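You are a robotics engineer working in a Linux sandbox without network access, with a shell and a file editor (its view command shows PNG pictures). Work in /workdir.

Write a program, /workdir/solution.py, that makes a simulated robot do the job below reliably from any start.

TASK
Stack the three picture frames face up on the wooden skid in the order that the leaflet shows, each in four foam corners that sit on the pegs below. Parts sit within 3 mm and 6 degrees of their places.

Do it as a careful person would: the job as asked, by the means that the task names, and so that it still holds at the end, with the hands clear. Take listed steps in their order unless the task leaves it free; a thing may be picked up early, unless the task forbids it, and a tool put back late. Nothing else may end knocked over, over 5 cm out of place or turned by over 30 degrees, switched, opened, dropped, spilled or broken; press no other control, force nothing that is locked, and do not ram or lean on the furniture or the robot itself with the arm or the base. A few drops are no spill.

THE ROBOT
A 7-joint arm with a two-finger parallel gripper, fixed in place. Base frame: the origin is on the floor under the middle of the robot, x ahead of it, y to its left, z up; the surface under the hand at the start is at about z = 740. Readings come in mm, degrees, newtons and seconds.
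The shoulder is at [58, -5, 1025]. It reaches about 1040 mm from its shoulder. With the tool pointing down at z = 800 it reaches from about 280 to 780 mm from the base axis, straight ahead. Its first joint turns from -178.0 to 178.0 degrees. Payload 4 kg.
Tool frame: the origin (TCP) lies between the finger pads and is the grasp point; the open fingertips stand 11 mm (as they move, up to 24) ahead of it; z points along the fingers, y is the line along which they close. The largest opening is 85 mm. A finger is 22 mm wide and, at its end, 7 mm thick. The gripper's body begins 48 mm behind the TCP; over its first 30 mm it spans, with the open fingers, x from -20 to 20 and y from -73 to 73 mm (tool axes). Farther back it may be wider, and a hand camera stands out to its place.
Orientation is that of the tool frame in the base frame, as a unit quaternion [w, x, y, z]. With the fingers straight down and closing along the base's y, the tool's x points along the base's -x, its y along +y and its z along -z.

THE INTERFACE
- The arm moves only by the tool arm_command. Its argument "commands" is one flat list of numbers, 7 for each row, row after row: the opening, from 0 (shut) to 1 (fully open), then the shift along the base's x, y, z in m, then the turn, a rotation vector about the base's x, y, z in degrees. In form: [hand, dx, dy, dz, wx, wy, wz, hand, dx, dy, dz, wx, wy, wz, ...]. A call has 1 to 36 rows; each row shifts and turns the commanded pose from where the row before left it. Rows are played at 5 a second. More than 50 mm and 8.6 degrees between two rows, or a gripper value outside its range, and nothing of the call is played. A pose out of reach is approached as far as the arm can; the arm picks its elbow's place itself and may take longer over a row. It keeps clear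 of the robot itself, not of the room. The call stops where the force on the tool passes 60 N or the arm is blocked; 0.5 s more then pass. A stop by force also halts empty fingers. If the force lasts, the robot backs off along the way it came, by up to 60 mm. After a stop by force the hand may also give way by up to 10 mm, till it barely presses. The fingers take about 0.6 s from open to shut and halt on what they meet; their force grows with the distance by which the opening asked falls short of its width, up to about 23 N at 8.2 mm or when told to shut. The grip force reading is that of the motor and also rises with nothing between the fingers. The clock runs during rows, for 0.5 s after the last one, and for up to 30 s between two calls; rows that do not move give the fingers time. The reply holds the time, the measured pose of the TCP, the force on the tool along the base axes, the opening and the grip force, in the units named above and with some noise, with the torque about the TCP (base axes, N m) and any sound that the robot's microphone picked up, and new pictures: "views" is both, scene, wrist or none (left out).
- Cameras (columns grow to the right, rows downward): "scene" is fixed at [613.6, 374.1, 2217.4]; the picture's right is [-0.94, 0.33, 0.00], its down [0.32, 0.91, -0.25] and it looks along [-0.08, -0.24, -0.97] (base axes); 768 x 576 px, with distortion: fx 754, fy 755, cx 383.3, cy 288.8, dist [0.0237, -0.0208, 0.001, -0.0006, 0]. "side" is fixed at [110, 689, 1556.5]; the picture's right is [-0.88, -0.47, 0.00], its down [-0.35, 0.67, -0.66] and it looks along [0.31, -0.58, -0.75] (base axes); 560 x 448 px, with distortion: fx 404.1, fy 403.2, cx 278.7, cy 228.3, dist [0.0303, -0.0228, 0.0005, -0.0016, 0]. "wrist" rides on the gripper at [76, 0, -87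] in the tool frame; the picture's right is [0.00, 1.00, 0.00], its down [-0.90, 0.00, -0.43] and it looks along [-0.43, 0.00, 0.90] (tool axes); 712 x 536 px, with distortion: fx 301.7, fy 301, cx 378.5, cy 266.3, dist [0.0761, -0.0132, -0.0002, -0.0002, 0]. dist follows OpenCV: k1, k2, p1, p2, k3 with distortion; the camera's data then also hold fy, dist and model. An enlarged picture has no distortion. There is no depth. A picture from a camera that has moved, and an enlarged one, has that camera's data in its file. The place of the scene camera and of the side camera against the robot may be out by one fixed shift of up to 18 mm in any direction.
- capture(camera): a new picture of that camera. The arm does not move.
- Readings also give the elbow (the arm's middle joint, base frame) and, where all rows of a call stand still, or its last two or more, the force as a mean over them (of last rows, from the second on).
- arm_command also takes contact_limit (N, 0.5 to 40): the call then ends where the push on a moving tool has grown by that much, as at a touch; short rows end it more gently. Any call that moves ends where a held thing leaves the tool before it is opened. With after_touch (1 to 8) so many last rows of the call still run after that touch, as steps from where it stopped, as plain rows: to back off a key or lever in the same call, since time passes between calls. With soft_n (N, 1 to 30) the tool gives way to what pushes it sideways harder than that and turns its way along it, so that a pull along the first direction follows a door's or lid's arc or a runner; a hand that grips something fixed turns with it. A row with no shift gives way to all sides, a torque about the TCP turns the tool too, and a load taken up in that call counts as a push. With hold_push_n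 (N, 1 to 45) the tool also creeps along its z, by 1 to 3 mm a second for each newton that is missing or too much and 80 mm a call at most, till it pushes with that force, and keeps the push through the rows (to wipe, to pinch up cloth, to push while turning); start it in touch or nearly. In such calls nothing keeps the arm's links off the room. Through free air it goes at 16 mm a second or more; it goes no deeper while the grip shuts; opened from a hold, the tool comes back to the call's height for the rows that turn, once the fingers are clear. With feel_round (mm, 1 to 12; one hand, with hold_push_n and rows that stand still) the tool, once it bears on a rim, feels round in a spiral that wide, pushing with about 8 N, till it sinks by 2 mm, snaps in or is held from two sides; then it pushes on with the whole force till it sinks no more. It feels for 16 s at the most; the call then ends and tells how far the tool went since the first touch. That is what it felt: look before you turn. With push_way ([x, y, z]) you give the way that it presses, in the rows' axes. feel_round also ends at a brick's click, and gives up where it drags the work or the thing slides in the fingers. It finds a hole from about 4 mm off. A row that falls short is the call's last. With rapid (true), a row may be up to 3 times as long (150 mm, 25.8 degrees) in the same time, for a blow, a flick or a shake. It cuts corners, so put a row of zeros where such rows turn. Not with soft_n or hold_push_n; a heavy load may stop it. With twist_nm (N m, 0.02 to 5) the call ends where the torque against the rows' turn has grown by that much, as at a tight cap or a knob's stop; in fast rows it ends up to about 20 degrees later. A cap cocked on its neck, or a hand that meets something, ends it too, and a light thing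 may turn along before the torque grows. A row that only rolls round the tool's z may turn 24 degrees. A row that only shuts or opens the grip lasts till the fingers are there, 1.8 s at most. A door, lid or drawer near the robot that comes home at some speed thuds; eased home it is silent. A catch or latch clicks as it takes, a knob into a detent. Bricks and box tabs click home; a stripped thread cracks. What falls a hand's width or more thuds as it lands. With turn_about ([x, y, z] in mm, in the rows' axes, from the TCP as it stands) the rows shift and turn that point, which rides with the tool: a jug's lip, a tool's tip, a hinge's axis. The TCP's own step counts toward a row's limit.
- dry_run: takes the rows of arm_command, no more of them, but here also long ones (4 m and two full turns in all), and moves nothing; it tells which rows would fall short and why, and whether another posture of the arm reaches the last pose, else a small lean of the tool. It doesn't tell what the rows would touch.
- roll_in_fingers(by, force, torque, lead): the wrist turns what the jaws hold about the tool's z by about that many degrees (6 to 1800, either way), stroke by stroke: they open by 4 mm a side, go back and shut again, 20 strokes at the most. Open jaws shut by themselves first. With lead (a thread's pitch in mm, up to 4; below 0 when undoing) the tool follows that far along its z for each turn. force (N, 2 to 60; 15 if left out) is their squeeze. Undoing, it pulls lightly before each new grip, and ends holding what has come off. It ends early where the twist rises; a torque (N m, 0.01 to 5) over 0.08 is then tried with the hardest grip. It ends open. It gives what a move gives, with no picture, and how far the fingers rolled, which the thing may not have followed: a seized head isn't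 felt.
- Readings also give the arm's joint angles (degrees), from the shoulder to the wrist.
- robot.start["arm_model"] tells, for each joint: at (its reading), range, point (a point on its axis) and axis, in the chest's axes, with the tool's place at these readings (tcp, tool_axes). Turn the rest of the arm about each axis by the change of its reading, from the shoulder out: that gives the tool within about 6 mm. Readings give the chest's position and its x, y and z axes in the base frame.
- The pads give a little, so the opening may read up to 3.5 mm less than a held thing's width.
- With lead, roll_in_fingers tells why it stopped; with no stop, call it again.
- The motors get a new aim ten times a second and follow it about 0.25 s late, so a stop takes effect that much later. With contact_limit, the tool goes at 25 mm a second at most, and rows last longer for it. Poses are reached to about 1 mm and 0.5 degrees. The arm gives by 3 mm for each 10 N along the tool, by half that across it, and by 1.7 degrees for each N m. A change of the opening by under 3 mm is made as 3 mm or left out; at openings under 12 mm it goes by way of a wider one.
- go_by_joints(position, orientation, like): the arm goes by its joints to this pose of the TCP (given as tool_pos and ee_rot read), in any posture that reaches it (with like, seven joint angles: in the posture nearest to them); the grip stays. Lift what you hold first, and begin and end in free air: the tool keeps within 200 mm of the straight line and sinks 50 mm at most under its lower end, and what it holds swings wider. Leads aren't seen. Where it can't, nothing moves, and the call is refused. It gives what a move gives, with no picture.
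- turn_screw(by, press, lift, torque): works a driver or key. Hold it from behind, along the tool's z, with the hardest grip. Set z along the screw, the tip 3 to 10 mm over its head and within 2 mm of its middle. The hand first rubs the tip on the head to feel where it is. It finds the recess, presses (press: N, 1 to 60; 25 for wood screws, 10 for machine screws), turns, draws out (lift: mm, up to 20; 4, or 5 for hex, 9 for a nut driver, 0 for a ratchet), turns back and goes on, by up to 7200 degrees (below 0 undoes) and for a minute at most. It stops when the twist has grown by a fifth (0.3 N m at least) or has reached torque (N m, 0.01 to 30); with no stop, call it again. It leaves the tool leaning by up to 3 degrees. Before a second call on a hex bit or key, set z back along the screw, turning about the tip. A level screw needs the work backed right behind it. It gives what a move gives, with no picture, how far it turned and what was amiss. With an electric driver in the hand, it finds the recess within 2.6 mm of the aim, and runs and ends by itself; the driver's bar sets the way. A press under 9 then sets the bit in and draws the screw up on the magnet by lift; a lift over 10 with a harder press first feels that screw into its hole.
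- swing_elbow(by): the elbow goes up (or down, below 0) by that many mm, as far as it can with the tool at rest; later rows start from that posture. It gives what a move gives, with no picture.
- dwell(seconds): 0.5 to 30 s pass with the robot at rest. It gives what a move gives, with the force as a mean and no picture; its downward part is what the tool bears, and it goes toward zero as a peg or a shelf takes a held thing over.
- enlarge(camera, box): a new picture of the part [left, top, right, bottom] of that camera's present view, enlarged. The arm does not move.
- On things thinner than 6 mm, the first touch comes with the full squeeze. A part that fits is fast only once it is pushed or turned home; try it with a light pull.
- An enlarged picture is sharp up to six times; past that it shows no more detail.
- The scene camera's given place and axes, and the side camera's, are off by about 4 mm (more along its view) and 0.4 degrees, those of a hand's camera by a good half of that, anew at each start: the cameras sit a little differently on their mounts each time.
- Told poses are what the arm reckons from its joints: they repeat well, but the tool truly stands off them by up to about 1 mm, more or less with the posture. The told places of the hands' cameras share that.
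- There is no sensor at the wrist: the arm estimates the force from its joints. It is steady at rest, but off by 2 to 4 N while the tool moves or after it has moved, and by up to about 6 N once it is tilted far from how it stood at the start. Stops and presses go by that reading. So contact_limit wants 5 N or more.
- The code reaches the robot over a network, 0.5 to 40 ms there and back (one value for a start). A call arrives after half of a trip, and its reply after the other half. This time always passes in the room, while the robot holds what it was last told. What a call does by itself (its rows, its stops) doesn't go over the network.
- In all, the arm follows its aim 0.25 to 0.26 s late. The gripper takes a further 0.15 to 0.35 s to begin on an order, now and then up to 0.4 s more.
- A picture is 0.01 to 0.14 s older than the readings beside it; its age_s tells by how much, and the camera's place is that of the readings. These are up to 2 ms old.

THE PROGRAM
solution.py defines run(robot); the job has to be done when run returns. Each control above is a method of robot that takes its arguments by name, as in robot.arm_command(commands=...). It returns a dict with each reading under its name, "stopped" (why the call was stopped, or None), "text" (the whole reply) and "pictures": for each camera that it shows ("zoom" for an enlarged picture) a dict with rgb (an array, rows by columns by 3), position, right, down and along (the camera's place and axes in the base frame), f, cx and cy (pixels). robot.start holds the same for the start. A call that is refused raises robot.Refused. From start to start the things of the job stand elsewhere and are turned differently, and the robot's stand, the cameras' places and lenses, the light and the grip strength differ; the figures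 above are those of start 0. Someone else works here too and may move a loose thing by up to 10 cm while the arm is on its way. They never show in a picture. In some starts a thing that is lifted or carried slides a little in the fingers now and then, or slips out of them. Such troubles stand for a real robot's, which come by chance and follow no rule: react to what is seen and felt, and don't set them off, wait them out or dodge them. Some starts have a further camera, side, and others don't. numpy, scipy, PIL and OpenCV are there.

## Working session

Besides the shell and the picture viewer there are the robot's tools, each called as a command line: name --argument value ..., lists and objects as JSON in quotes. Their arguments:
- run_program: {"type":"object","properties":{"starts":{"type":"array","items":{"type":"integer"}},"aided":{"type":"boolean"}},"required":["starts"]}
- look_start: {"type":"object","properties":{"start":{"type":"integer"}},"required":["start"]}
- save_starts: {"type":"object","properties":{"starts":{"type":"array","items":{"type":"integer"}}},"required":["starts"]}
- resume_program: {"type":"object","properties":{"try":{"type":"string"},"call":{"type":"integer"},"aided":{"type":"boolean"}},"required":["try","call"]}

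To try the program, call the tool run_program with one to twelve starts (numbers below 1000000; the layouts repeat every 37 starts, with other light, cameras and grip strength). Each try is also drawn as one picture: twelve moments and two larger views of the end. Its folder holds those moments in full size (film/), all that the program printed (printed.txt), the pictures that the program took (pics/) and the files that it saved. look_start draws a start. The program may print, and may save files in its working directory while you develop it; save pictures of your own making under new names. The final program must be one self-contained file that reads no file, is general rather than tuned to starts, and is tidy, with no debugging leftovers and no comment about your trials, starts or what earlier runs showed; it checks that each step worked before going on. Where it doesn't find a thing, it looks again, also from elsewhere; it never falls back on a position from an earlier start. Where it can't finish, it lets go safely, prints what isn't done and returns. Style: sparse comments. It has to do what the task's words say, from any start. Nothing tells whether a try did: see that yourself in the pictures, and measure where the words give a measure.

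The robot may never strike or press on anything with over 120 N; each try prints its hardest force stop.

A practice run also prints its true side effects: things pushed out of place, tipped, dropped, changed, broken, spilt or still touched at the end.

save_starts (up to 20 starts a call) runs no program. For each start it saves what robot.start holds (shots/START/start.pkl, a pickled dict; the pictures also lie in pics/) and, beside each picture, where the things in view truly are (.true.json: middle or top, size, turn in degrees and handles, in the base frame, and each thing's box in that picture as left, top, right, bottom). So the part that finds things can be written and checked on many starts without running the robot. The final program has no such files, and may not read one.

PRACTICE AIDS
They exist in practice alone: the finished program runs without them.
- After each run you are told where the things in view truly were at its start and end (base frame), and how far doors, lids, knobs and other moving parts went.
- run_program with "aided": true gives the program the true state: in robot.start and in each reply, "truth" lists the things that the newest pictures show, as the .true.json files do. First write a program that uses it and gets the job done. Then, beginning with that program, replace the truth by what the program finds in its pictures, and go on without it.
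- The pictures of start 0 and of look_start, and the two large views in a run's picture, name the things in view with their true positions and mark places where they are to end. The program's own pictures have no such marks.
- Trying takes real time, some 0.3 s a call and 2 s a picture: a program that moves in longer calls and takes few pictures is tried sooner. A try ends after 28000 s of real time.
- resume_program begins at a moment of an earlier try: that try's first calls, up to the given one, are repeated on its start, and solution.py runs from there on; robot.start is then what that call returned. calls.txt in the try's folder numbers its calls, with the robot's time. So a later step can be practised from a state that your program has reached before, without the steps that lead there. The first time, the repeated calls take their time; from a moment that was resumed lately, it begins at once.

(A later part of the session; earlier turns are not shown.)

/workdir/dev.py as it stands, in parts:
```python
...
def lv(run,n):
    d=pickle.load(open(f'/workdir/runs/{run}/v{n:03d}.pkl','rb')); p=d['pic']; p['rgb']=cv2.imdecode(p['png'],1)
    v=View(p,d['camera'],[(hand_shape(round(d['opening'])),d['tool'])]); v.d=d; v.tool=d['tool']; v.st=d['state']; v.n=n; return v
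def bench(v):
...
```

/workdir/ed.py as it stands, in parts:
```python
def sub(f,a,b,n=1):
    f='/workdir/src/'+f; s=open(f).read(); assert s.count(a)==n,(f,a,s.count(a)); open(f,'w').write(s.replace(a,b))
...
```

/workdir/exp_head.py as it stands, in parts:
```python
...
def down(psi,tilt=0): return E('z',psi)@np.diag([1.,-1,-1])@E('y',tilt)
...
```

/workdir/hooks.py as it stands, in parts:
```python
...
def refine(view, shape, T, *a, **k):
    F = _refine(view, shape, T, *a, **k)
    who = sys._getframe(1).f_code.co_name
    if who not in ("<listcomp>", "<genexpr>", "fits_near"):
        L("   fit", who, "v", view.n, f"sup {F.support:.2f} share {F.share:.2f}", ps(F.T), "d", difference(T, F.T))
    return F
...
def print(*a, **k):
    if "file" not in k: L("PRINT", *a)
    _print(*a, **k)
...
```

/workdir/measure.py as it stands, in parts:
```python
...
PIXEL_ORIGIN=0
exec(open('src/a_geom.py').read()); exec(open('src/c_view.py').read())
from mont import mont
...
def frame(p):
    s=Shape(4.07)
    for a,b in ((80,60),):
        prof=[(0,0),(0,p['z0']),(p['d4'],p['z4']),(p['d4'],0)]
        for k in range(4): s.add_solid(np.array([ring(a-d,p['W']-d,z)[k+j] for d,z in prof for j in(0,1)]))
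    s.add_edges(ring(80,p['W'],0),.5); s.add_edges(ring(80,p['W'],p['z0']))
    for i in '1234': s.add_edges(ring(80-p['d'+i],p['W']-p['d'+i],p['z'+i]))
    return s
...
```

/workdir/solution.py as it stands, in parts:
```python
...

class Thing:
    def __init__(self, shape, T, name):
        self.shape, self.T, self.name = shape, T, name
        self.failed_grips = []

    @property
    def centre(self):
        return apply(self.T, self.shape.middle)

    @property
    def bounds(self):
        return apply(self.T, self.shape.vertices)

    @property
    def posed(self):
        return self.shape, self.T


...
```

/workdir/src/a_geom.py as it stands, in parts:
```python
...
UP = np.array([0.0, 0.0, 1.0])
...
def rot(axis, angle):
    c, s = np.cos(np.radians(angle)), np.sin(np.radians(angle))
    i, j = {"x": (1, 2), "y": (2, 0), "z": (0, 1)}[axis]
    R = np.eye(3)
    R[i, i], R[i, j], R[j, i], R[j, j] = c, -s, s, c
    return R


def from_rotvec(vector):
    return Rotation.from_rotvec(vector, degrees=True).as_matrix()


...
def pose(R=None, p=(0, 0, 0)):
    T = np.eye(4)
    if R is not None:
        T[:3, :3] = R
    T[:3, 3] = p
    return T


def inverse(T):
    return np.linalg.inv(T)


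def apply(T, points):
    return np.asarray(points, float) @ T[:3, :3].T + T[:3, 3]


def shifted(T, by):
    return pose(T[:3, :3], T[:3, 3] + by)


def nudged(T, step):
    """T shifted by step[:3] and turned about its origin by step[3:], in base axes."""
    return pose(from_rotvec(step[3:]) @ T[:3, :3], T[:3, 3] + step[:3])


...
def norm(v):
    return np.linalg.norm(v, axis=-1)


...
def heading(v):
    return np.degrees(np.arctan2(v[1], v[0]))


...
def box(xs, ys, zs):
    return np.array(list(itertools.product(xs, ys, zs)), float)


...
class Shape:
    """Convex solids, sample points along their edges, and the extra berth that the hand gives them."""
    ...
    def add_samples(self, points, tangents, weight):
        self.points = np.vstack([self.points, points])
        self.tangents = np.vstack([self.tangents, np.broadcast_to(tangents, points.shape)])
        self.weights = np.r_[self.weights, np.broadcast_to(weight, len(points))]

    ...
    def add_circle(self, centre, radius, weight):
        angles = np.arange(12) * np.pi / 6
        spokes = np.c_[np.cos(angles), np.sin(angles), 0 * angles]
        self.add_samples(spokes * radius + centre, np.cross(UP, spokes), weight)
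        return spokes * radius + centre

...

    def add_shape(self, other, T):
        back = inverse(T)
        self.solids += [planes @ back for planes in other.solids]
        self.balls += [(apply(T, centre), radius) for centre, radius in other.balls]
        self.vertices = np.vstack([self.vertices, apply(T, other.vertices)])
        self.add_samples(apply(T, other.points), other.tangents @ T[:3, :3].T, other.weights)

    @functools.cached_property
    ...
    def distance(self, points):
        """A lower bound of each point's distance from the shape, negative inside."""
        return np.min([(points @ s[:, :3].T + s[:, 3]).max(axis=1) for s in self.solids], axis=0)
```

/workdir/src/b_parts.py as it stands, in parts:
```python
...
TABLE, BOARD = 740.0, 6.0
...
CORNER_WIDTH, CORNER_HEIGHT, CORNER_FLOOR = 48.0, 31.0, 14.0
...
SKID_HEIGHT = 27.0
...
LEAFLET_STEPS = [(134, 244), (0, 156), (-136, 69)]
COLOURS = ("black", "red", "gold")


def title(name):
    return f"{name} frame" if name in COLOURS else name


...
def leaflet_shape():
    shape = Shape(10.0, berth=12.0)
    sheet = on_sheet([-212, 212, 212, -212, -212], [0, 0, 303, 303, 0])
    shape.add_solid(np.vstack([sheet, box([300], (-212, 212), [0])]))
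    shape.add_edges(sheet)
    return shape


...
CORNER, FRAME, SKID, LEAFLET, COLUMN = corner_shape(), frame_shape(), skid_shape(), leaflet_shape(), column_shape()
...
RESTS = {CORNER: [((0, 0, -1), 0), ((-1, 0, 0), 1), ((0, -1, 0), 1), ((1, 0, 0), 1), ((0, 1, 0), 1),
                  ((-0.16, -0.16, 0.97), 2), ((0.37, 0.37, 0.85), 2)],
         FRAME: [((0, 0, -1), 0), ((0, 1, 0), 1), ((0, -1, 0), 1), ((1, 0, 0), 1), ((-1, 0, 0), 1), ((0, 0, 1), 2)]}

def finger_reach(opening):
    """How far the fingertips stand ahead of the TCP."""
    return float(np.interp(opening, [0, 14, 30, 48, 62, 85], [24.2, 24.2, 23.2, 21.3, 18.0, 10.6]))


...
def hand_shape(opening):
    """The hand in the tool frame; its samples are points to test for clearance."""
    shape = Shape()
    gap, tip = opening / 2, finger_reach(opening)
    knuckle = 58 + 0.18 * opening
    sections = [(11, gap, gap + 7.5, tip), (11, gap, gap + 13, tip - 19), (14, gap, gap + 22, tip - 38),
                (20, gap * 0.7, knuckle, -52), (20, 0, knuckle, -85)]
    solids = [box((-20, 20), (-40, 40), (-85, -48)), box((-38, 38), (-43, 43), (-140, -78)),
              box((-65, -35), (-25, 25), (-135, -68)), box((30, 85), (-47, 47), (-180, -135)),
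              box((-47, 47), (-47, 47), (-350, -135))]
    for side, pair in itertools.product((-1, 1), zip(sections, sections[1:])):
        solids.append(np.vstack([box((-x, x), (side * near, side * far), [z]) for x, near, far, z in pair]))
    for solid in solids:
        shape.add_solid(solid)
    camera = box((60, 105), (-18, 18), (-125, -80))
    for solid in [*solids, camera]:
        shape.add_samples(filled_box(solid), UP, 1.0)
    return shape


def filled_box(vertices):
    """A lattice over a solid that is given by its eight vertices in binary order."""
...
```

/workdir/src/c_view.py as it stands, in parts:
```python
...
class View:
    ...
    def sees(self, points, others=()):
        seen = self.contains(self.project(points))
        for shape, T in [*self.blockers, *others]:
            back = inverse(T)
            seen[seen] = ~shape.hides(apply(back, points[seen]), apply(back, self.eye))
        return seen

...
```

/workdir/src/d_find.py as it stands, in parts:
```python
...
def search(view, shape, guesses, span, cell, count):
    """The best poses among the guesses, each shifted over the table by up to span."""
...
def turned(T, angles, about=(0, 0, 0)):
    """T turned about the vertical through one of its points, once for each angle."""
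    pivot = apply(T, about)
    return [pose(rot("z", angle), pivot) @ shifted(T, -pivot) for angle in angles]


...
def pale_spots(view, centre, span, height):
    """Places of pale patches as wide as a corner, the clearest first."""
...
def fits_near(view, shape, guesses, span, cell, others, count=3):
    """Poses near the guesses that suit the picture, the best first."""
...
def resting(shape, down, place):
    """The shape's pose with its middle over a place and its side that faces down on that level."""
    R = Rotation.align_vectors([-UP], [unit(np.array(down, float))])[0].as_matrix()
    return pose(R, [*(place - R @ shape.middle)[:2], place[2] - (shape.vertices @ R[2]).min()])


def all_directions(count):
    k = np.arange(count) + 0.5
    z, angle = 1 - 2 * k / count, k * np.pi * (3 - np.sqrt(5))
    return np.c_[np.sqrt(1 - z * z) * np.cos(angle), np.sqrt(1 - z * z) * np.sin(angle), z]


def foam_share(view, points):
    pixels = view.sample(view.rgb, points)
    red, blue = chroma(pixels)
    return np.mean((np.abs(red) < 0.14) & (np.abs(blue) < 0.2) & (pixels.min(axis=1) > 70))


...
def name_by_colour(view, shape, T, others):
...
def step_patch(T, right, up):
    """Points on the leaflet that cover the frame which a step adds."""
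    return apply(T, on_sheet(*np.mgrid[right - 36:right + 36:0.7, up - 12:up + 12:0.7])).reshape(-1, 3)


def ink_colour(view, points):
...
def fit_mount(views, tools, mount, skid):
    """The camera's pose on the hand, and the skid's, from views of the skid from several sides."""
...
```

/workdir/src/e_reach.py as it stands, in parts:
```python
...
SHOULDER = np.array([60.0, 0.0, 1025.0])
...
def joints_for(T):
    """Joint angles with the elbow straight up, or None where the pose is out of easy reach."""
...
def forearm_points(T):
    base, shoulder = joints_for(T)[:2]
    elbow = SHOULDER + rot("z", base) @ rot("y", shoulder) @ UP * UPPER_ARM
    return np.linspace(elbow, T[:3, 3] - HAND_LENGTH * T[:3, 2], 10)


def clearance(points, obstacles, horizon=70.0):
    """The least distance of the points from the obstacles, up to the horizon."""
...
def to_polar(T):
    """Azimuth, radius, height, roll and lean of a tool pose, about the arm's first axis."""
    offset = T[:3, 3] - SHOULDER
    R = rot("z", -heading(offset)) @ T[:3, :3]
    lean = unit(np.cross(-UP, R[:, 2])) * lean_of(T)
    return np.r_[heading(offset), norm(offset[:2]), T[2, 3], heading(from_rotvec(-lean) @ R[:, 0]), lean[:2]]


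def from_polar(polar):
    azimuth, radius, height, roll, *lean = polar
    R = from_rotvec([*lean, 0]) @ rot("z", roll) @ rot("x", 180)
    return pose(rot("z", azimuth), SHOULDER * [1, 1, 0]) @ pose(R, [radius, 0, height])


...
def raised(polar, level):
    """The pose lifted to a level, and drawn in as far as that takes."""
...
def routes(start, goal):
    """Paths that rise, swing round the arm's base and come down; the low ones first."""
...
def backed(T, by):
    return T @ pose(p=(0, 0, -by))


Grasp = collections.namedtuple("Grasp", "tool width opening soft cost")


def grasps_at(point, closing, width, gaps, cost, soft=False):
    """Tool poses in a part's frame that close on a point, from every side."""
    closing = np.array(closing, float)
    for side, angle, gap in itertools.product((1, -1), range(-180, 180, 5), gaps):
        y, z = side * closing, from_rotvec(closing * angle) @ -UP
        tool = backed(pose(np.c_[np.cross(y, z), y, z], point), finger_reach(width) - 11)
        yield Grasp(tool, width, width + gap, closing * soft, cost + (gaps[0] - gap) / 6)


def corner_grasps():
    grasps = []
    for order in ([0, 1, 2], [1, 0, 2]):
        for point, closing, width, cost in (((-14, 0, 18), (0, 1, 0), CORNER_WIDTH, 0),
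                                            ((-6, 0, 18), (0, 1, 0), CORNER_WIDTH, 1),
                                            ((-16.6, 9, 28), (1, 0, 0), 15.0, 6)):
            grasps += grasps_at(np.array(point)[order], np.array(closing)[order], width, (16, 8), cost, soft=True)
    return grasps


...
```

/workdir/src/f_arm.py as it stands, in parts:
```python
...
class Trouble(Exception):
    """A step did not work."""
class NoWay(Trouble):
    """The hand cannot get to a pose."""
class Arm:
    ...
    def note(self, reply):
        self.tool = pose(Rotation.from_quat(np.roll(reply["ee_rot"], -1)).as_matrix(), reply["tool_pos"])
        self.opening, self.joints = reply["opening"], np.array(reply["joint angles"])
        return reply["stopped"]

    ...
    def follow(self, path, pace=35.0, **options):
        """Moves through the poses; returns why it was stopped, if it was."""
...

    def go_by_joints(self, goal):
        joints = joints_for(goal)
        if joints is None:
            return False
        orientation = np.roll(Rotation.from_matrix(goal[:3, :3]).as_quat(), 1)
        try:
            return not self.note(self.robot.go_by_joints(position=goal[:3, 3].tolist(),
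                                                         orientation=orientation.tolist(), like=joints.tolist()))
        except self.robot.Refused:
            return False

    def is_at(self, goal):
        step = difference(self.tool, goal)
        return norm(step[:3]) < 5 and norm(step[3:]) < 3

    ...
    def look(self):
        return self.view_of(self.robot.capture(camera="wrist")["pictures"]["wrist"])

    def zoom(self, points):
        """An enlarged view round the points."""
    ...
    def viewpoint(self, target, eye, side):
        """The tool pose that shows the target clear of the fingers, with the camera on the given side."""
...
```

View /workdir/v/a.png

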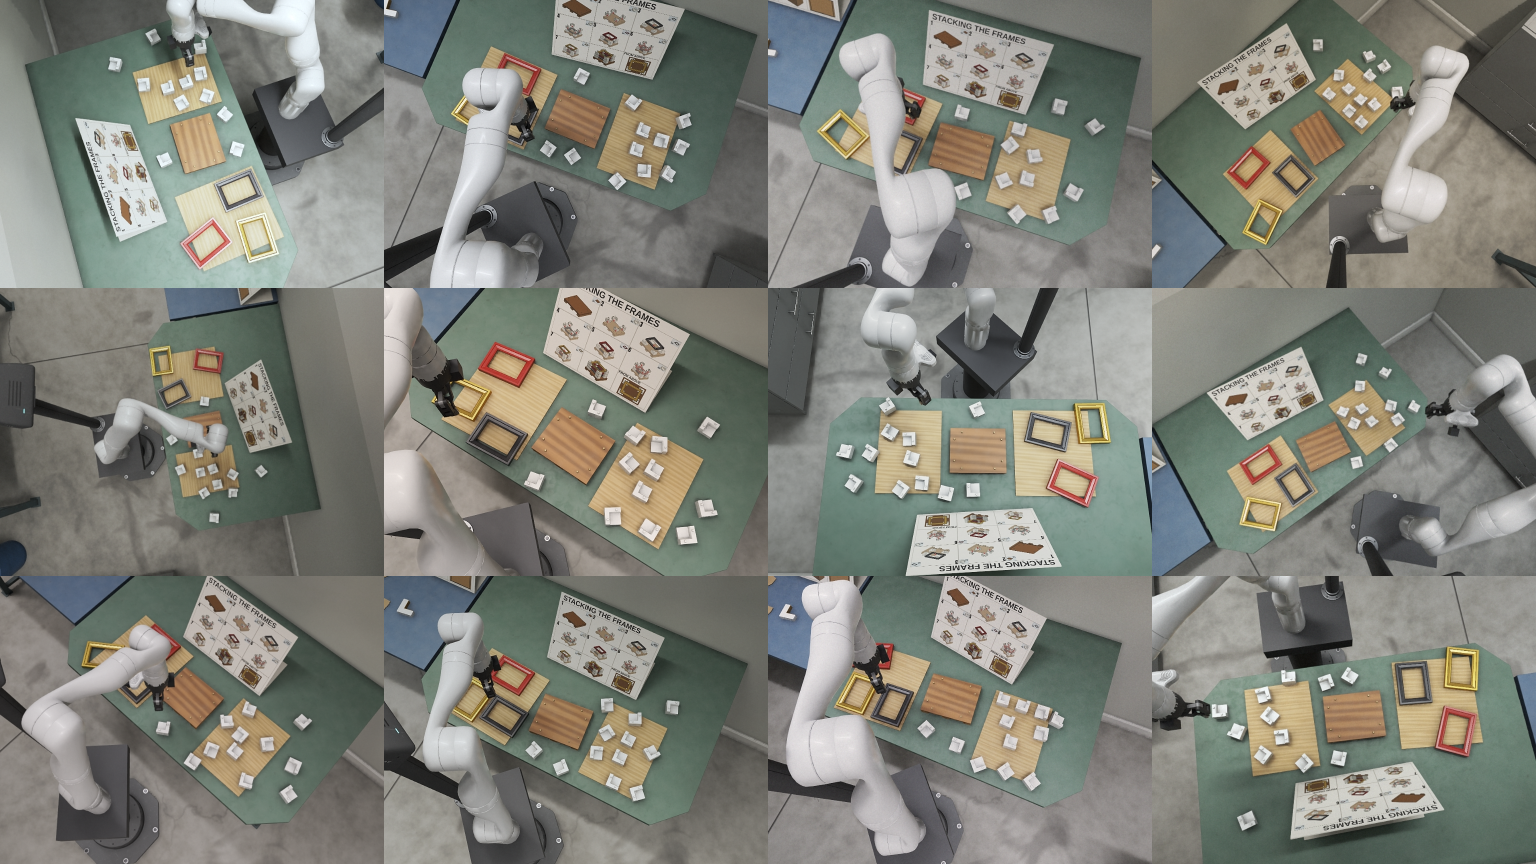

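```bash
cd /workdir && cp -r src bak/src_02 && cat > e1.py <<'EOF'
from ed import *
# geometry
sub('a_geom.py','''    def add_shape(self, other, T):
        back = inverse(T)
        self.solids += [planes @ back for planes in other.solids]
        self.balls += [(apply(T, centre), radius) for centre, radius in other.balls]
        self.vertices = np.vstack([self.vertices, apply(T, other.vertices)])
        self.add_samples(apply(T, other.points), other.tangents @ T[:3, :3].T, other.weights)
''','''    def add_shape(self, other, T, with_edges):
        back = inverse(T)
        self.solids += [planes @ back for planes in other.solids]
        self.balls += [(apply(T, centre), radius) for centre, radius in other.balls]
        self.vertices = np.vstack([self.vertices, apply(T, other.vertices)])
        if with_edges:
            self.add_samples(apply(T, other.points), other.tangents @ T[:3, :3].T, other.weights)
''')
# parts
sub('b_parts.py','berth=12.0','berth=9.0')
sub('b_parts.py','''                  ((-0.16, -0.16, 0.97), 2), ((0.37, 0.37, 0.85), 2)],
         FRAME: [((0, 0, -1), 0), ((0, 1, 0), 1), ((0, -1, 0), 1), ((1, 0, 0), 1), ((-1, 0, 0), 1), ((0, 0, 1), 2)]}''',
'''                  ((-0.16, -0.16, 0.97), 2), ((0.37, 0.37, 0.85), 2)],
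         FRAME: [((0, 0, -1), 0)]}''')
sub('b_parts.py','''              box((-65, -35), (-25, 25), (-135, -68)), box((30, 85), (-47, 47), (-180, -135)),
              box((-47, 47), (-47, 47), (-350, -135))]''','''              box((-65, -35), (-25, 25), (-135, -68)), box((30, 85), (-47, 47), (-180, -135))]''')
sub('b_parts.py','''        shape.add_samples(filled_box(solid), UP, 1.0)
    return shape
''','''        shape.add_samples(filled_box(solid), UP, 1.0)
    for z in np.linspace(-350, -135, 8):
        shape.add_circle((0, 0, z), 52, 1.0)
    return shape
''')
# finding
sub('d_find.py','''def all_directions(count):
    k = np.arange(count) + 0.5
    z, angle = 1 - 2 * k / count, k * np.pi * (3 - np.sqrt(5))
    return np.c_[np.sqrt(1 - z * z) * np.cos(angle), np.sqrt(1 - z * z) * np.sin(angle), z]
''','''def directions(count, widest):
    """Evenly spread directions up to an angle from straight down."""
    k = np.arange(count) + 0.5
    z, angle = (1 - np.cos(np.radians(widest))) * k / count - 1, k * np.pi * (3 - np.sqrt(5))
    return np.c_[np.sqrt(1 - z * z) * np.cos(angle), np.sqrt(1 - z * z) * np.sin(angle), z]


def tumbled_fits(view, shape, places, span, others, slanting):
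    """Like fits_near, for a part that lies on any of its sides or, if slanting, leans on something."""
    cell, step, slants = (2.0, 12, directions(110, 180)) if shape is CORNER else (3.0, 4, directions(30, 60))
    downs = [down for down, _ in RESTS[shape]] + list(slants if slanting else [])
    guesses = [T for place, down in itertools.product(places, downs)
               for T in turned(resting(shape, down, place), range(0, 360, step), shape.middle)]
    return fits_near(view, shape, guesses, span, cell, others, 12)
''')
# reach
sub('e_reach.py','''Grasp = collections.namedtuple("Grasp", "tool width opening soft cost")


def grasps_at(point, closing, width, gaps, cost, soft=False):
    """Tool poses in a part's frame that close on a point, from every side."""
    closing = np.array(closing, float)
    for side, angle, gap in itertools.product((1, -1), range(-180, 180, 5), gaps):
        y, z = side * closing, from_rotvec(closing * angle) @ -UP
        tool = backed(pose(np.c_[np.cross(y, z), y, z], point), finger_reach(width) - 11)
        yield Grasp(tool, width, width + gap, closing * soft, cost + (gaps[0] - gap) / 6)
''','''def way_out(tool):
    """Poses from a grasp to free air: back along the fingers, then up."""
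    return [tool, backed(tool, 30), shifted(backed(tool, 30), 40 * UP)]


Grasp = collections.namedtuple("Grasp", "tool width opening grip soft cost")


def grasps_at(point, closing, width, gaps, cost, soft=False):
    """Tool poses in a part's frame that close on a point, from every side. Foam gets a light grip."""
    closing = np.array(closing, float)
    for side, angle, gap in itertools.product((1, -1), range(-180, 180, 5), gaps):
        y, z = side * closing, from_rotvec(closing * angle) @ -UP
        tool = backed(pose(np.c_[np.cross(y, z), y, z], point), finger_reach(width) - 11)
        yield Grasp(tool, width, width + gap, width - (3 if soft else 8), closing * soft, cost + (gaps[0] - gap) / 6)
''')
sub('e_reach.py','''                                            ((-16.6, 9, 28), (1, 0, 0), 15.0, 6)):''','''                                            ((0, 0, 9), (0, 1, 0), CORNER_WIDTH, 3),
                                            ((-16.6, 9, 28), (1, 0, 0), 15.0, 6),
                                            ((-16.6, 12, 32), (1, 0, 0), 15.0, 9)):''')
# arm
sub('f_arm.py','''        self.opening, self.joints = reply["opening"], np.array(reply["joint angles"])
''','''        self.opening, self.grip_force = reply["opening"], reply["grip_force"]
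        self.joints = np.array(reply["joint angles"])
''')
sub('f_arm.py','''    def go_by_joints(self, goal):''','''    def is_gripping(self):
        return self.opening > self.asked + 1.3 or self.grip_force > 2.5

    def go_by_joints(self, goal):''')
EOF
python3 e1.py
cat > src/g_bench.py <<'EOF'
# ---------------------------------------------------------------- the table and what is on it

class Thing:
    """While there is doubt about a thing, it counts as missing, but the hand still keeps clear of it."""

    def __init__(self, shape, T, name, doubt=0):
        self.shape, self.T, self.name, self.doubt = shape, T, name, doubt
        self.failed_grips = []

    @property
    def centre(self):
        return apply(self.T, self.shape.middle)

    @property
    def bounds(self):
        return apply(self.T, self.shape.vertices)

    @property
    def posed(self):
        return self.shape, self.T


def bearing(point):
    return heading(point[:2] - SHOULDER[:2])


def at_bearing(azimuth, radius, height):
    return SHOULDER * [1, 1, 0] + rot("z", azimuth) @ [radius, 0, height]


def within_reach(point):
    return 170 < norm((point - SHOULDER)[:2]) < 1000


def padded(points, by):
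    return (points[:, None] + box((-by, by), (-by, by), [0])).reshape(-1, 3)


def eyes_over(point, height, offsets):
    """Camera places over a point, shifted outward and to the left as seen from the robot."""
    return [[*point[:2], height] + rot("z", bearing(point)) @ [*offset, 0] for offset in offsets]


def gap_between(shape, A, B):
    return norm(apply(A, shape.vertices) - apply(B, shape.vertices)).max()


def sits_at(shape, T, seat):
    return norm((T - seat)[:3, 3]) < 2.7 and gap_between(shape, T, seat) < 4


class Bench:
    """Knows where the things are and moves the hand among them."""

    def __init__(self, arm):
        self.arm = arm
        self.loose, self.placed, self.ground = [], [], []
        self.stack = self.leaflet = None
        self.held = self.in_hand = self.grasp = None
        self.searches = 0

    def obstacles(self, *without):
        things = [thing for thing in (*self.loose, self.stack, self.leaflet) if thing and thing not in without]
        return [thing.posed for thing in things] + [(COLUMN, pose(p=SHOULDER))]

    def doubtful(self):
        return [thing for thing in self.loose if thing.doubt]

    def screens(self, *without):
        """What may hide a thing from the camera."""
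        held = [(self.held.shape, self.arm.tool @ self.in_hand)] if self.held else []
        return self.obstacles(*without, *self.doubtful()) + held

    def named(self, name):
        return [thing for thing in self.loose if thing.name == name]

    def missing(self):
        things = (*self.loose, *self.placed, self.stack, self.held)
        known = [thing.name for thing in things if thing and not thing.doubt]
        return collections.Counter(["skid", *PARTS]) - collections.Counter(known)

    def set_placed(self, parts):
        """The parts' poses are in the skid's frame. Pictures of the stack are matched with its top parts."""
        self.placed = parts
        self.stack.shape = Shape()
        self.stack.shape.add_shape(SKID, pose(), True)
        for part in parts:
            self.stack.shape.add_shape(*part.posed, part.T[2, 3] >= parts[-1].T[2, 3] - CORNER_HEIGHT)

    def add_to_stack(self, part, slot):
        self.loose.remove(part)
        self.set_placed([*self.placed, Thing(part.shape, slot, part.name)])

    def loosen(self, parts):
        """These placed parts and all that are above them count as loose again."""
        lowest = min(part.T[2, 3] for part in parts)
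        freed = [part for part in self.placed if part in parts or part.T[2, 3] > lowest]
        self.loose += [Thing(part.shape, self.stack.T @ part.T, part.name, part.doubt) for part in freed]
        self.set_placed([part for part in self.placed if part not in freed])

    def is_on_stack(self, thing):
        x, y, z = apply(inverse(self.stack.T) @ thing.T, thing.shape.points).T
        return bool(np.any((np.abs(x) < 98) & (np.abs(y) < 78) & (z > 0)))

    def room(self, tool, points, obstacles):
        if joints_for(tool) is None:
            return -np.inf
        return min(clearance(apply(tool, points), obstacles), clearance(forearm_points(tool), obstacles) - 50)

    def load_points(self):
        points = hand_shape(round(self.arm.opening)).points
        return np.vstack([points, apply(self.in_hand, self.held.shape.points[::3])]) if self.held else points

    def route(self, goal):
        points, obstacles = self.load_points(), self.obstacles()
        ends = [(tool, clearance(apply(tool, points), obstacles) - 1.5) for tool in (self.arm.tool, goal)]
        lowest = min(TABLE + 55, *(apply(tool, points)[:, 2].min() - 3 for tool, _ in ends))

        def is_safe(tool):
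            margin = min(15, *(room + 0.1 * max(0, norm((tool - end)[:2, 3]) - 30) for end, room in ends))
            return apply(tool, points)[:, 2].min() >= lowest and self.room(tool, points, obstacles) >= margin

        for path in routes(self.arm.tool, goal):
            if all(joints_for(tool) is not None for tool in path[1:]) and all(map(is_safe, path[1:])):
                return path
        raise NoWay("there is no clear way")

    def move(self, path, **options):
        stopped = self.arm.follow(path, **options)
        self.check_hold()
        return stopped

    def check_hold(self):
        if self.held and not self.arm.is_gripping():
            part, self.held = self.held, None
            raise Trouble(f"the {title(part.name)} slipped out of the fingers")

    def rise(self, by):
        self.move([from_polar(raised(to_polar(self.arm.tool), self.arm.tool[2, 3] + by))])

    def travel(self, goal):
        for _ in range(3):
            if self.move(self.route(goal)):
                raise Trouble("the arm was stopped on its way")
            self.mind_elbow(not self.arm.is_at(goal))
            if self.arm.is_at(goal):
                return
        raise NoWay("the arm did not arrive")

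    def mind_elbow(self, stuck):
        """Brings an elbow that has drifted aside back up; the hand dips meanwhile."""
        drift = abs(self.arm.joints[2])
        if stuck or drift > 22:
            dip = min(8 + 0.012 * drift ** 2, 65)
            spare = min(self.room(self.arm.tool, self.load_points(), self.obstacles()),
                        apply(self.arm.tool, self.load_points())[:, 2].min() - TABLE - BOARD)
            if spare < dip and (stuck or drift > 45):
                self.rise(dip)
            elif spare < dip:
                return
            self.arm.go_by_joints(self.arm.tool)
            self.check_hold()

    def look_from(self, target, eyes, rolls=(90, -90, 45, -45, 0, 130, -130)):
        """Goes to the first viewpoint that can be reached."""
        for eye, roll in itertools.product(eyes, rolls):
            tool = self.arm.viewpoint(target, eye, bearing(eye) + roll)
            if self.room(tool, self.load_points(), self.obstacles()) > 15:
                with contextlib.suppress(NoWay):
                    self.travel(tool)
                    return True
        return False


class Lookout(Bench):
    """Finds and measures the things with the hand's camera."""

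    def shows(self, view, thing):
        others = self.screens(thing, self.stack, *self.loose) if thing is self.stack else self.screens(thing)
        return view.sees(padded(thing.centre[None], 0.5 * thing.shape.radius), others).all()

    def is_gone(self, view, thing):
        return self.shows(view, thing) and search(view, thing.shape, [thing.T], 10, 2.0, 1)[0][0] < 0.22

    def scan(self, thorough=False):
        """Brings the list of things up to date from where the camera is."""
        view = self.arm.look()
        self.loose = [thing for thing in self.loose if not self.is_gone(view, thing)]
        span = min(view.eye[2] - TABLE, 420)
        if not self.stack:
            self.find_skid(view, span)
        elif self.is_gone(view, self.stack):
            self.follow_stack(view)
        for thing in self.doubtful():
            if view.sees(padded(thing.centre[None], 0.4 * thing.shape.radius), self.screens(self.stack)).all():
                self.locate(thing)
        self.find_frames(view, span)
        spots = [spot for spot in pale_spots(view, view.eye, 1.3 * span, TABLE + 23)
                 if self.is_unexplained(view, spot) and not self.find_corner(view, spot)]
        if thorough:
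            self.find_tumbled(view, spots)

    def admit(self, view, shape, fit, doubt):
        """Lists a part if its colour and its place agree; it takes over from doubtful ones there."""
        name = name_by_colour(view, shape, fit.T, self.screens())
        points = apply(fit.T, shape.points)
        if not name or fit.share < 0.25 or points[:, 2].min() < TABLE - 12:
            return False
        former = [thing for thing in self.named(name)
                  if shape is FRAME or thing.doubt and clearance(points, [thing.posed]) < -3]
        if (not (shape is CORNER or former or name in self.missing())
                or clearance(points, self.screens(self.leaflet, *former)) < -5):
            return False
        self.loose = [thing for thing in self.loose if thing not in former] + [Thing(shape, fit.T, name, doubt)]
        return True

    def wide_search(self, view, shape, height, span, least):
        guesses = turned(pose(p=[*view.eye[:2], height]), range(0, 180, 3))
        for score, T in search(view, shape, guesses, span, 3.0, 4):
            if score > least and within_reach(T[:3, 3]):
                yield refine(view, shape, T, (8, 4, 2), (10, 10, 3, 2, 2, 5))

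    def find_skid(self, view, span):
        for rough in self.wide_search(view, SKID, TABLE + SKID_HEIGHT, span, 0.5):
            close = self.arm.zoom(padded(apply(rough.T, SKID.vertices), 10))
            fit = refine(close, SKID, rough.T, (8, 4, 2, 1.5), (10, 10, 4, 1, 1, 5))
            if fit.support > 0.55 and fit.share > 0.6:
                self.stack = Thing(SKID, fit.T, "skid")
                return

    def follow_stack(self, view):
        """Finds the stack near its last place."""
        shape, screens = self.stack.shape, self.screens(self.stack)
        found = search(view, shape, turned(self.stack.T, range(-90, 90, 3)), 130, 3.0, 3)
        fit = max((refine(view, shape, T, (8, 4, 2, 1.5), (10, 10, 1, 0.2, 0.2, 5), screens)
                   for T in [self.stack.T, *(T for _, T in found)]), key=lambda fit: fit.support)
        if fit.support > STACK_SUPPORT:
            self.stack.T = fit.T
        return fit.support > STACK_SUPPORT

    def find_frames(self, view, span):
        for fit in self.wide_search(view, FRAME, TABLE + BOARD, span, 0.62):
            if fit.support > 0.35 and all(thing.doubt or norm((fit.T - thing.T)[:2, 3]) > 15 for thing in self.loose):
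                self.admit(view, FRAME, fit, 0)

    def is_unexplained(self, view, spot):
        return (within_reach(spot) and view.sees(spot[None], self.screens())[0]
                and all(thing.doubt or norm((thing.centre - spot)[:2]) > 32 for thing in self.named("corner"))
                and foam_share(view, padded(spot[None], 5)) > 0.4)

    def find_corner(self, view, spot):
        guesses = turned(pose(p=[*spot[:2], TABLE + BOARD / 2]), range(0, 360, 10))
        score, T = search(view, CORNER, guesses, 26, 2.0, 1)[0]
        if score < 0.36:
            return False
        close = self.arm.zoom(padded(apply(T, CORNER.vertices), 15))
        fit = fits_near(close, CORNER, turned(T, range(0, 360, 10)), 10, 1.5, self.screens())[0]
        return fit.support > 0.6 and self.admit(close, CORNER, fit, int(fit.support < 0.67 or fit.share < 0.45))

    def find_tumbled(self, view, spots):
        """Searches for missing parts that lie any way up, on the table or on the stack."""
        middle = view.eye + view.camera[:3, 2] * (TABLE - view.eye[2]) / view.camera[2, 2]
        table = [TABLE + BOARD / 2]
        regions = [(CORNER, spot, 26, table) for spot in spots[:4]] + [(FRAME, middle, 150, table)]
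        if self.stack and self.shows(view, self.stack):
            levels = np.arange(self.stack.T[2, 3], self.stack.bounds[:, 2].max(), CORNER_HEIGHT)
            regions += [(shape, self.stack.centre, 110, levels) for shape in (CORNER, FRAME)]
        for shape, centre, span, levels in regions:
            if set(self.missing()) & set(["corner"] if shape is CORNER else COLOURS):
                self.inspect(shape, np.array([[*centre[:2], level] for level in levels]), span)

    def inspect(self, shape, places, span):
        view = self.arm.zoom(padded(places + 20 * UP, span + shape.radius))
        fits = tumbled_fits(view, shape, places, span, self.screens())
        return any(fit.support > 0.58 and self.admit(view, shape, fit, 1) for fit in fits)

    def locate(self, thing):
        """Measures a loose part anew. Doubt ends when two views agree, and a part that stays in doubt is struck off."""
        view = self.arm.zoom(padded(thing.bounds, 15))
        shape, others = thing.shape, self.screens(thing)
        turns = range(0, 360, 10) if shape is CORNER else range(-15, 16, 3)
        fit = fits_near(view, shape, turned(thing.T, turns, shape.middle), 16, 2.0, others)[0]
        if thing.doubt or fit.support < 0.62:
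            place = np.array([*thing.centre[:2], thing.bounds[:, 2].min()])
            fit = max(fit, tumbled_fits(view, shape, [place], 16, others)[0], key=merit)
        found = fit.support > 0.55 and name_by_colour(view, shape, fit.T, others) == thing.name
        agrees = np.abs(shape.distance(apply(inverse(thing.T) @ fit.T, shape.points))).max() < 9
        thing.doubt = 0 if found and (agrees or not thing.doubt) else thing.doubt + 1
        if found:
            thing.T = fit.T
        if thing.doubt > 3:
            self.loose.remove(thing)

    def survey(self):
        """Sweeps over the table, again and from other places, till nothing is missing."""
        for sweep, (radius, height, rolls) in enumerate(((480, 1150, (90, 60)), (600, 1150, (-90, -60)),
                                                         (380, 1150, (60, 90)), (680, 1130, (0, 30)))):
            bearings = list(np.arange(-120, 121, 24) + 8 * sweep)
            while self.missing():
                here = bearing(self.arm.tool[:3, 3])
                things = [thing for thing in (*self.loose, self.stack) if thing and not thing.doubt]
                known = [bearing(point) for point in [*self.ground, *(thing.centre for thing in things)]] or [here]
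                beyond = 24 + 10 * sweep
                ahead = [a for a in bearings if min(known) - beyond <= a <= max(known) + beyond]
                if not ahead:
                    break
                azimuth = min(ahead, key=lambda a: abs(a - here) + abs(a - np.median(known)) / 2)
                bearings.remove(azimuth)
                eye = at_bearing(azimuth, radius, height)
                if self.look_from(at_bearing(azimuth, radius + 40 * sweep, TABLE), [eye], rolls):
                    self.scan(thorough=sweep > 0)

    def look_around(self, place):
        """Searches for what is missing or in doubt, first round a place and then everywhere."""
        offsets = [(0, 0), (-110, 0), (0, 130), (90, 0), (0, -130)]
        for _ in offsets:
            if not self.missing():
                return
            spot = self.doubtful()[-1].centre if self.doubtful() else np.array([*place[:2], TABLE + 30])
            eyes = eyes_over(spot, 1110, [offsets[self.searches % len(offsets)], (-160, 0), (-260, 0)])
            rolls = (-1) ** self.searches * np.array([90, 45, -90, -45, 0])
            self.searches += 1
            if self.look_from(spot, eyes, rolls):
                self.scan(thorough=True)
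        self.survey()

    def stack_views(self):
        """Goes from one viewpoint over the stack to the next and measures the stack, even if it has been moved."""
        for offset in ((0, 0), (-40, 90), (-40, -90), (-90, 0)):
            centre = self.stack.centre
            if self.look_from(centre, eyes_over(centre, centre[2] + 330, [offset])):
                if self.follow_stack(self.arm.look()):
                    yield

    def find_stack(self):
        for _ in self.stack_views():
            return
        raise Trouble("the skid cannot be found")

    def check_stack(self):
        """Whether the placed parts are still in their places; it takes several views to rule one out."""
        suspects, against = self.placed, collections.Counter()
        for _ in self.stack_views():
            view = self.arm.zoom(padded(self.stack.bounds, 10))
            for part in suspects:
                seat = self.stack.T @ part.T
                others = [(other.shape, self.stack.T @ other.T) for other in self.placed if other is not part]
                fit = refine(view, part.shape, seat, (4, 2, 1.5), (3, 3, 1.5, 2, 2, 4), self.screens(self.stack) + others)
                if fit.share > 0.3:
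                    against[part] += 1 if fit.support < 0.4 or gap_between(part.shape, fit.T, seat) > 4.5 else -9
            suspects = [part for part in suspects if against[part] > 0]
            if not suspects:
                return True
        if not against:
            raise Trouble("the skid cannot be found")
        astray = [part for part in suspects if against[part] > 1]
        for part in astray:
            part.doubt = 1
        if astray:
            self.loosen(astray)
        return not astray

    def calibrate(self):
        """Finds how the camera really sits on the hand."""
        views, tools = [], []
        centre = self.stack.T[:3, 3]
        for roll in (90, 0, -90):
            if self.look_from(centre, eyes_over(centre, centre[2] + 330, ((0, 0), (-60, 0), (-120, 0))), [roll]):
                views.append(self.arm.zoom(padded(self.stack.bounds, 15)))
                tools.append(self.arm.tool)
        if len(views) > 1:
            mount, skid, support = fit_mount(views, tools, self.arm.mount, self.stack.T)
            if support > 0.55:
                self.arm.mount, self.stack.T = mount, skid
                return True
        return False

    def read_leaflet(self):
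        """The frames' colours from the bottom up."""
        behind = bearing(self.stack.T[:3, 3])
        for turn, height in itertools.product((0, 20, -20, 45, -45), (1210, 1270)):
            azimuth = behind + turn
            target = self.leaflet.centre if self.leaflet else at_bearing(azimuth, 760, TABLE + 130)
            if not self.look_from(target, [at_bearing(azimuth, radius, height) for radius in (370, 420)]):
                continue
            view = self.arm.look()
            facing = pose(rot("z", azimuth), at_bearing(azimuth, 700, TABLE))
            guesses = turned(facing, sorted(np.arange(-50, 51, 2.5), key=abs))
            T = search(view, LEAFLET, guesses, 240, 6.0, 1)[0][1]
            fit = refine(view, LEAFLET, T, (16, 8, 4, 2), (20, 20, 3, 0.5, 1, 5), axes=T[:3, :3])
            if fit.support < 0.6 or fit.share < 0.6:
                continue
            self.leaflet = Thing(LEAFLET, fit.T, "leaflet")
            patches = [step_patch(fit.T, *step) for step in LEAFLET_STEPS]
            close = self.arm.zoom(np.vstack(patches))
            order = [ink_colour(close, patch) for patch in patches]
            if set(order) == set(COLOURS):
                return order
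        raise Trouble("the leaflet could not be read")

    def measure_held(self, view):
        """Updates the held part's pose in the hand; returns how far it had slid, or None if it is unclear."""
        shape, tool = self.held.shape, self.arm.tool
        before = tool @ self.in_hand
        options = dict(slack=(6, 2, 6, 4, 8, 4), axes=tool[:3, :3], soft=self.grasp.soft)
        fit = refine(view, shape, before, (4, 2, 1), **options)
        if fit.support < 0.62:
            grip = pose(p=(0, 0, finger_reach(self.grasp.width) - 11))
            slides = [tool @ grip @ pose(rot("y", angle), (x, 0, z)) @ inverse(grip) @ self.in_hand
                      for angle in (0, -12, 12, -25, 25) for x in (0, -7, 7) for z in (0, 7)]
            fit = max((refine(view, shape, T, (5, 3, 1), **options) for T in slides), key=lambda fit: fit.support)
        if fit.support < 0.45:
            return None
        self.in_hand = inverse(tool) @ fit.T
        return gap_between(shape, fit.T, before)

    def measure_stack(self, view):
        fit = refine(view, self.stack.shape, self.stack.T, (5, 2.5, 1.5), (6, 6, 1, 0.2, 0.2, 3),
                     self.screens(self.stack))
        if fit.support > STACK_SUPPORT:
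            self.stack.T = fit.T
        return fit.support > STACK_SUPPORT


EOF
python3 - <<'EOF'
from ed import *
sub('b_parts.py','''COLOURS = ("black", "red", "gold")
''','''COLOURS = ("black", "red", "gold")
PARTS = [*COLOURS, *["corner"] * 12]
''')
sub('d_find.py','''def tumbled_fits(view, shape, places, span, others, slanting):
    """Like fits_near, for a part that lies on any of its sides or, if slanting, leans on something."""''','''def tumbled_fits(view, shape, places, span, others):
    """Like fits_near, for a part that lies on any of its sides or leans on something."""''')
sub('d_find.py',''' + list(slants if slanting else [])''',''' + list(slants)''')
sub('g_bench.py','''class Thing:
''','''STACK_SUPPORT = 0.4


class Thing:
''')
EOF
cat > t14.py <<'EOF'
from dev import *
import re
rng=np.random.default_rng(0)
for run in ['008_start3','008_start4','008_start1']:
    log=open(f'runs/{run}/log.txt').read()
    ns=[int(x) for x in re.findall(r'fit measure_stack v (\d+)',log)][:16:2]+[int(x) for x in re.findall(r'> follow_stack v(\d+)',log)][:3]
    for n in ns:
        v=lv(run,n); b=bench(v); T=b.stack.T
        f=refine(v,b.stack.shape,T,(5,2.5,1.5),(6,6,1,.2,.2,3),b.screens(b.stack))
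        bad=[]
        for k in range(14):
            a=rng.uniform(0,360); r=rng.uniform(8,30)
            g=refine(v,b.stack.shape,nudged(f.T,np.r_[rot('z',a)@[r,0,0],0,0,rng.normal()*3*(k%2)]),(5,2.5,1.5),(6,6,1,.2,.2,3),b.screens(b.stack))
            if norm((g.T-f.T)[:2,3])>3: bad.append(g.support)
        print(run,n,len(b.placed),round(f.support,2),round(f.share,2),np.sort(bad)[::-1][:3])
EOF
sed -i 's/st\[.width.\]+16,/st["width"]+16,st["width"]-3,/' dev.py; python3 t14.py
```

```text
008_start3 33 0 0.73 0.61 [0.31 0.31 0.31]
008_start3 45 2 0.74 0.14 [0.4 0.4 0.3]
008_start3 54 3 0.68 0.2 [0.41 0.38 0.18]
008_start3 65 5 0.62 0.26 [0.39 0.38 0.26]
008_start3 77 7 0.6 0.35 [0.29 0.29 0.24]
008_start3 89 9 0.49 0.19 [0.31 0.23 0.17]
008_start3 101 11 0.6 0.27 [0.34 0.33 0.32]
008_start3 113 13 0.44 0.44 [0.25 0.25 0.19]
008_start3 114 13 0.46 0.46 [0.21 0.19 0.19]
008_start3 115 13 0.49 0.5 [0.22 0.2  0.2 ]
008_start4 29 0 0.81 0.45 [0.41 0.37 0.36]
008_start4 42 2 0.76 0.37 [0.31 0.3  0.3 ]
008_start4 55 4 0.69 0.25 [0.34 0.32 0.24]
008_start4 66 6 0.7 0.31 [0.37 0.27 0.26]
008_start4 79 8 0.74 0.2 [0.42 0.39 0.31]
008_start4 90 10 0.61 0.2 [0.42 0.42 0.37]
008_start4 102 12 0.69 0.28 [0.41 0.41 0.36]
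008_start4 115 14 0.56 0.2 [0.3  0.29 0.28]
008_start4 118 15 0.58 0.46 [0.24 0.21 0.2 ]
008_start1 30 0 0.79 0.46 [0.46 0.3  0.3 ]
008_start1 39 1 0.79 0.36 [0.27 0.21 0.13]
008_start1 53 2 0.7 0.4 [0.32 0.25 0.22]
008_start1 66 4 0.67 0.26 [0.38 0.33 0.29]
008_start1 77 6 0.71 0.23 [0.42 0.39 0.36]
008_start1 89 8 0.72 0.2 [0.42 0.38 0.34]
008_start1 100 10 0.65 0.21 [0.39 0.38 0.35]
008_start1 112 12 0.58 0.29 [0.29 0.26 0.26]
008_start1 45 2 0.63 0.65 [0.32 0.27 0.21]
008_start1 127 15 0.56 0.46 [0.35 0.34 0.31]
```

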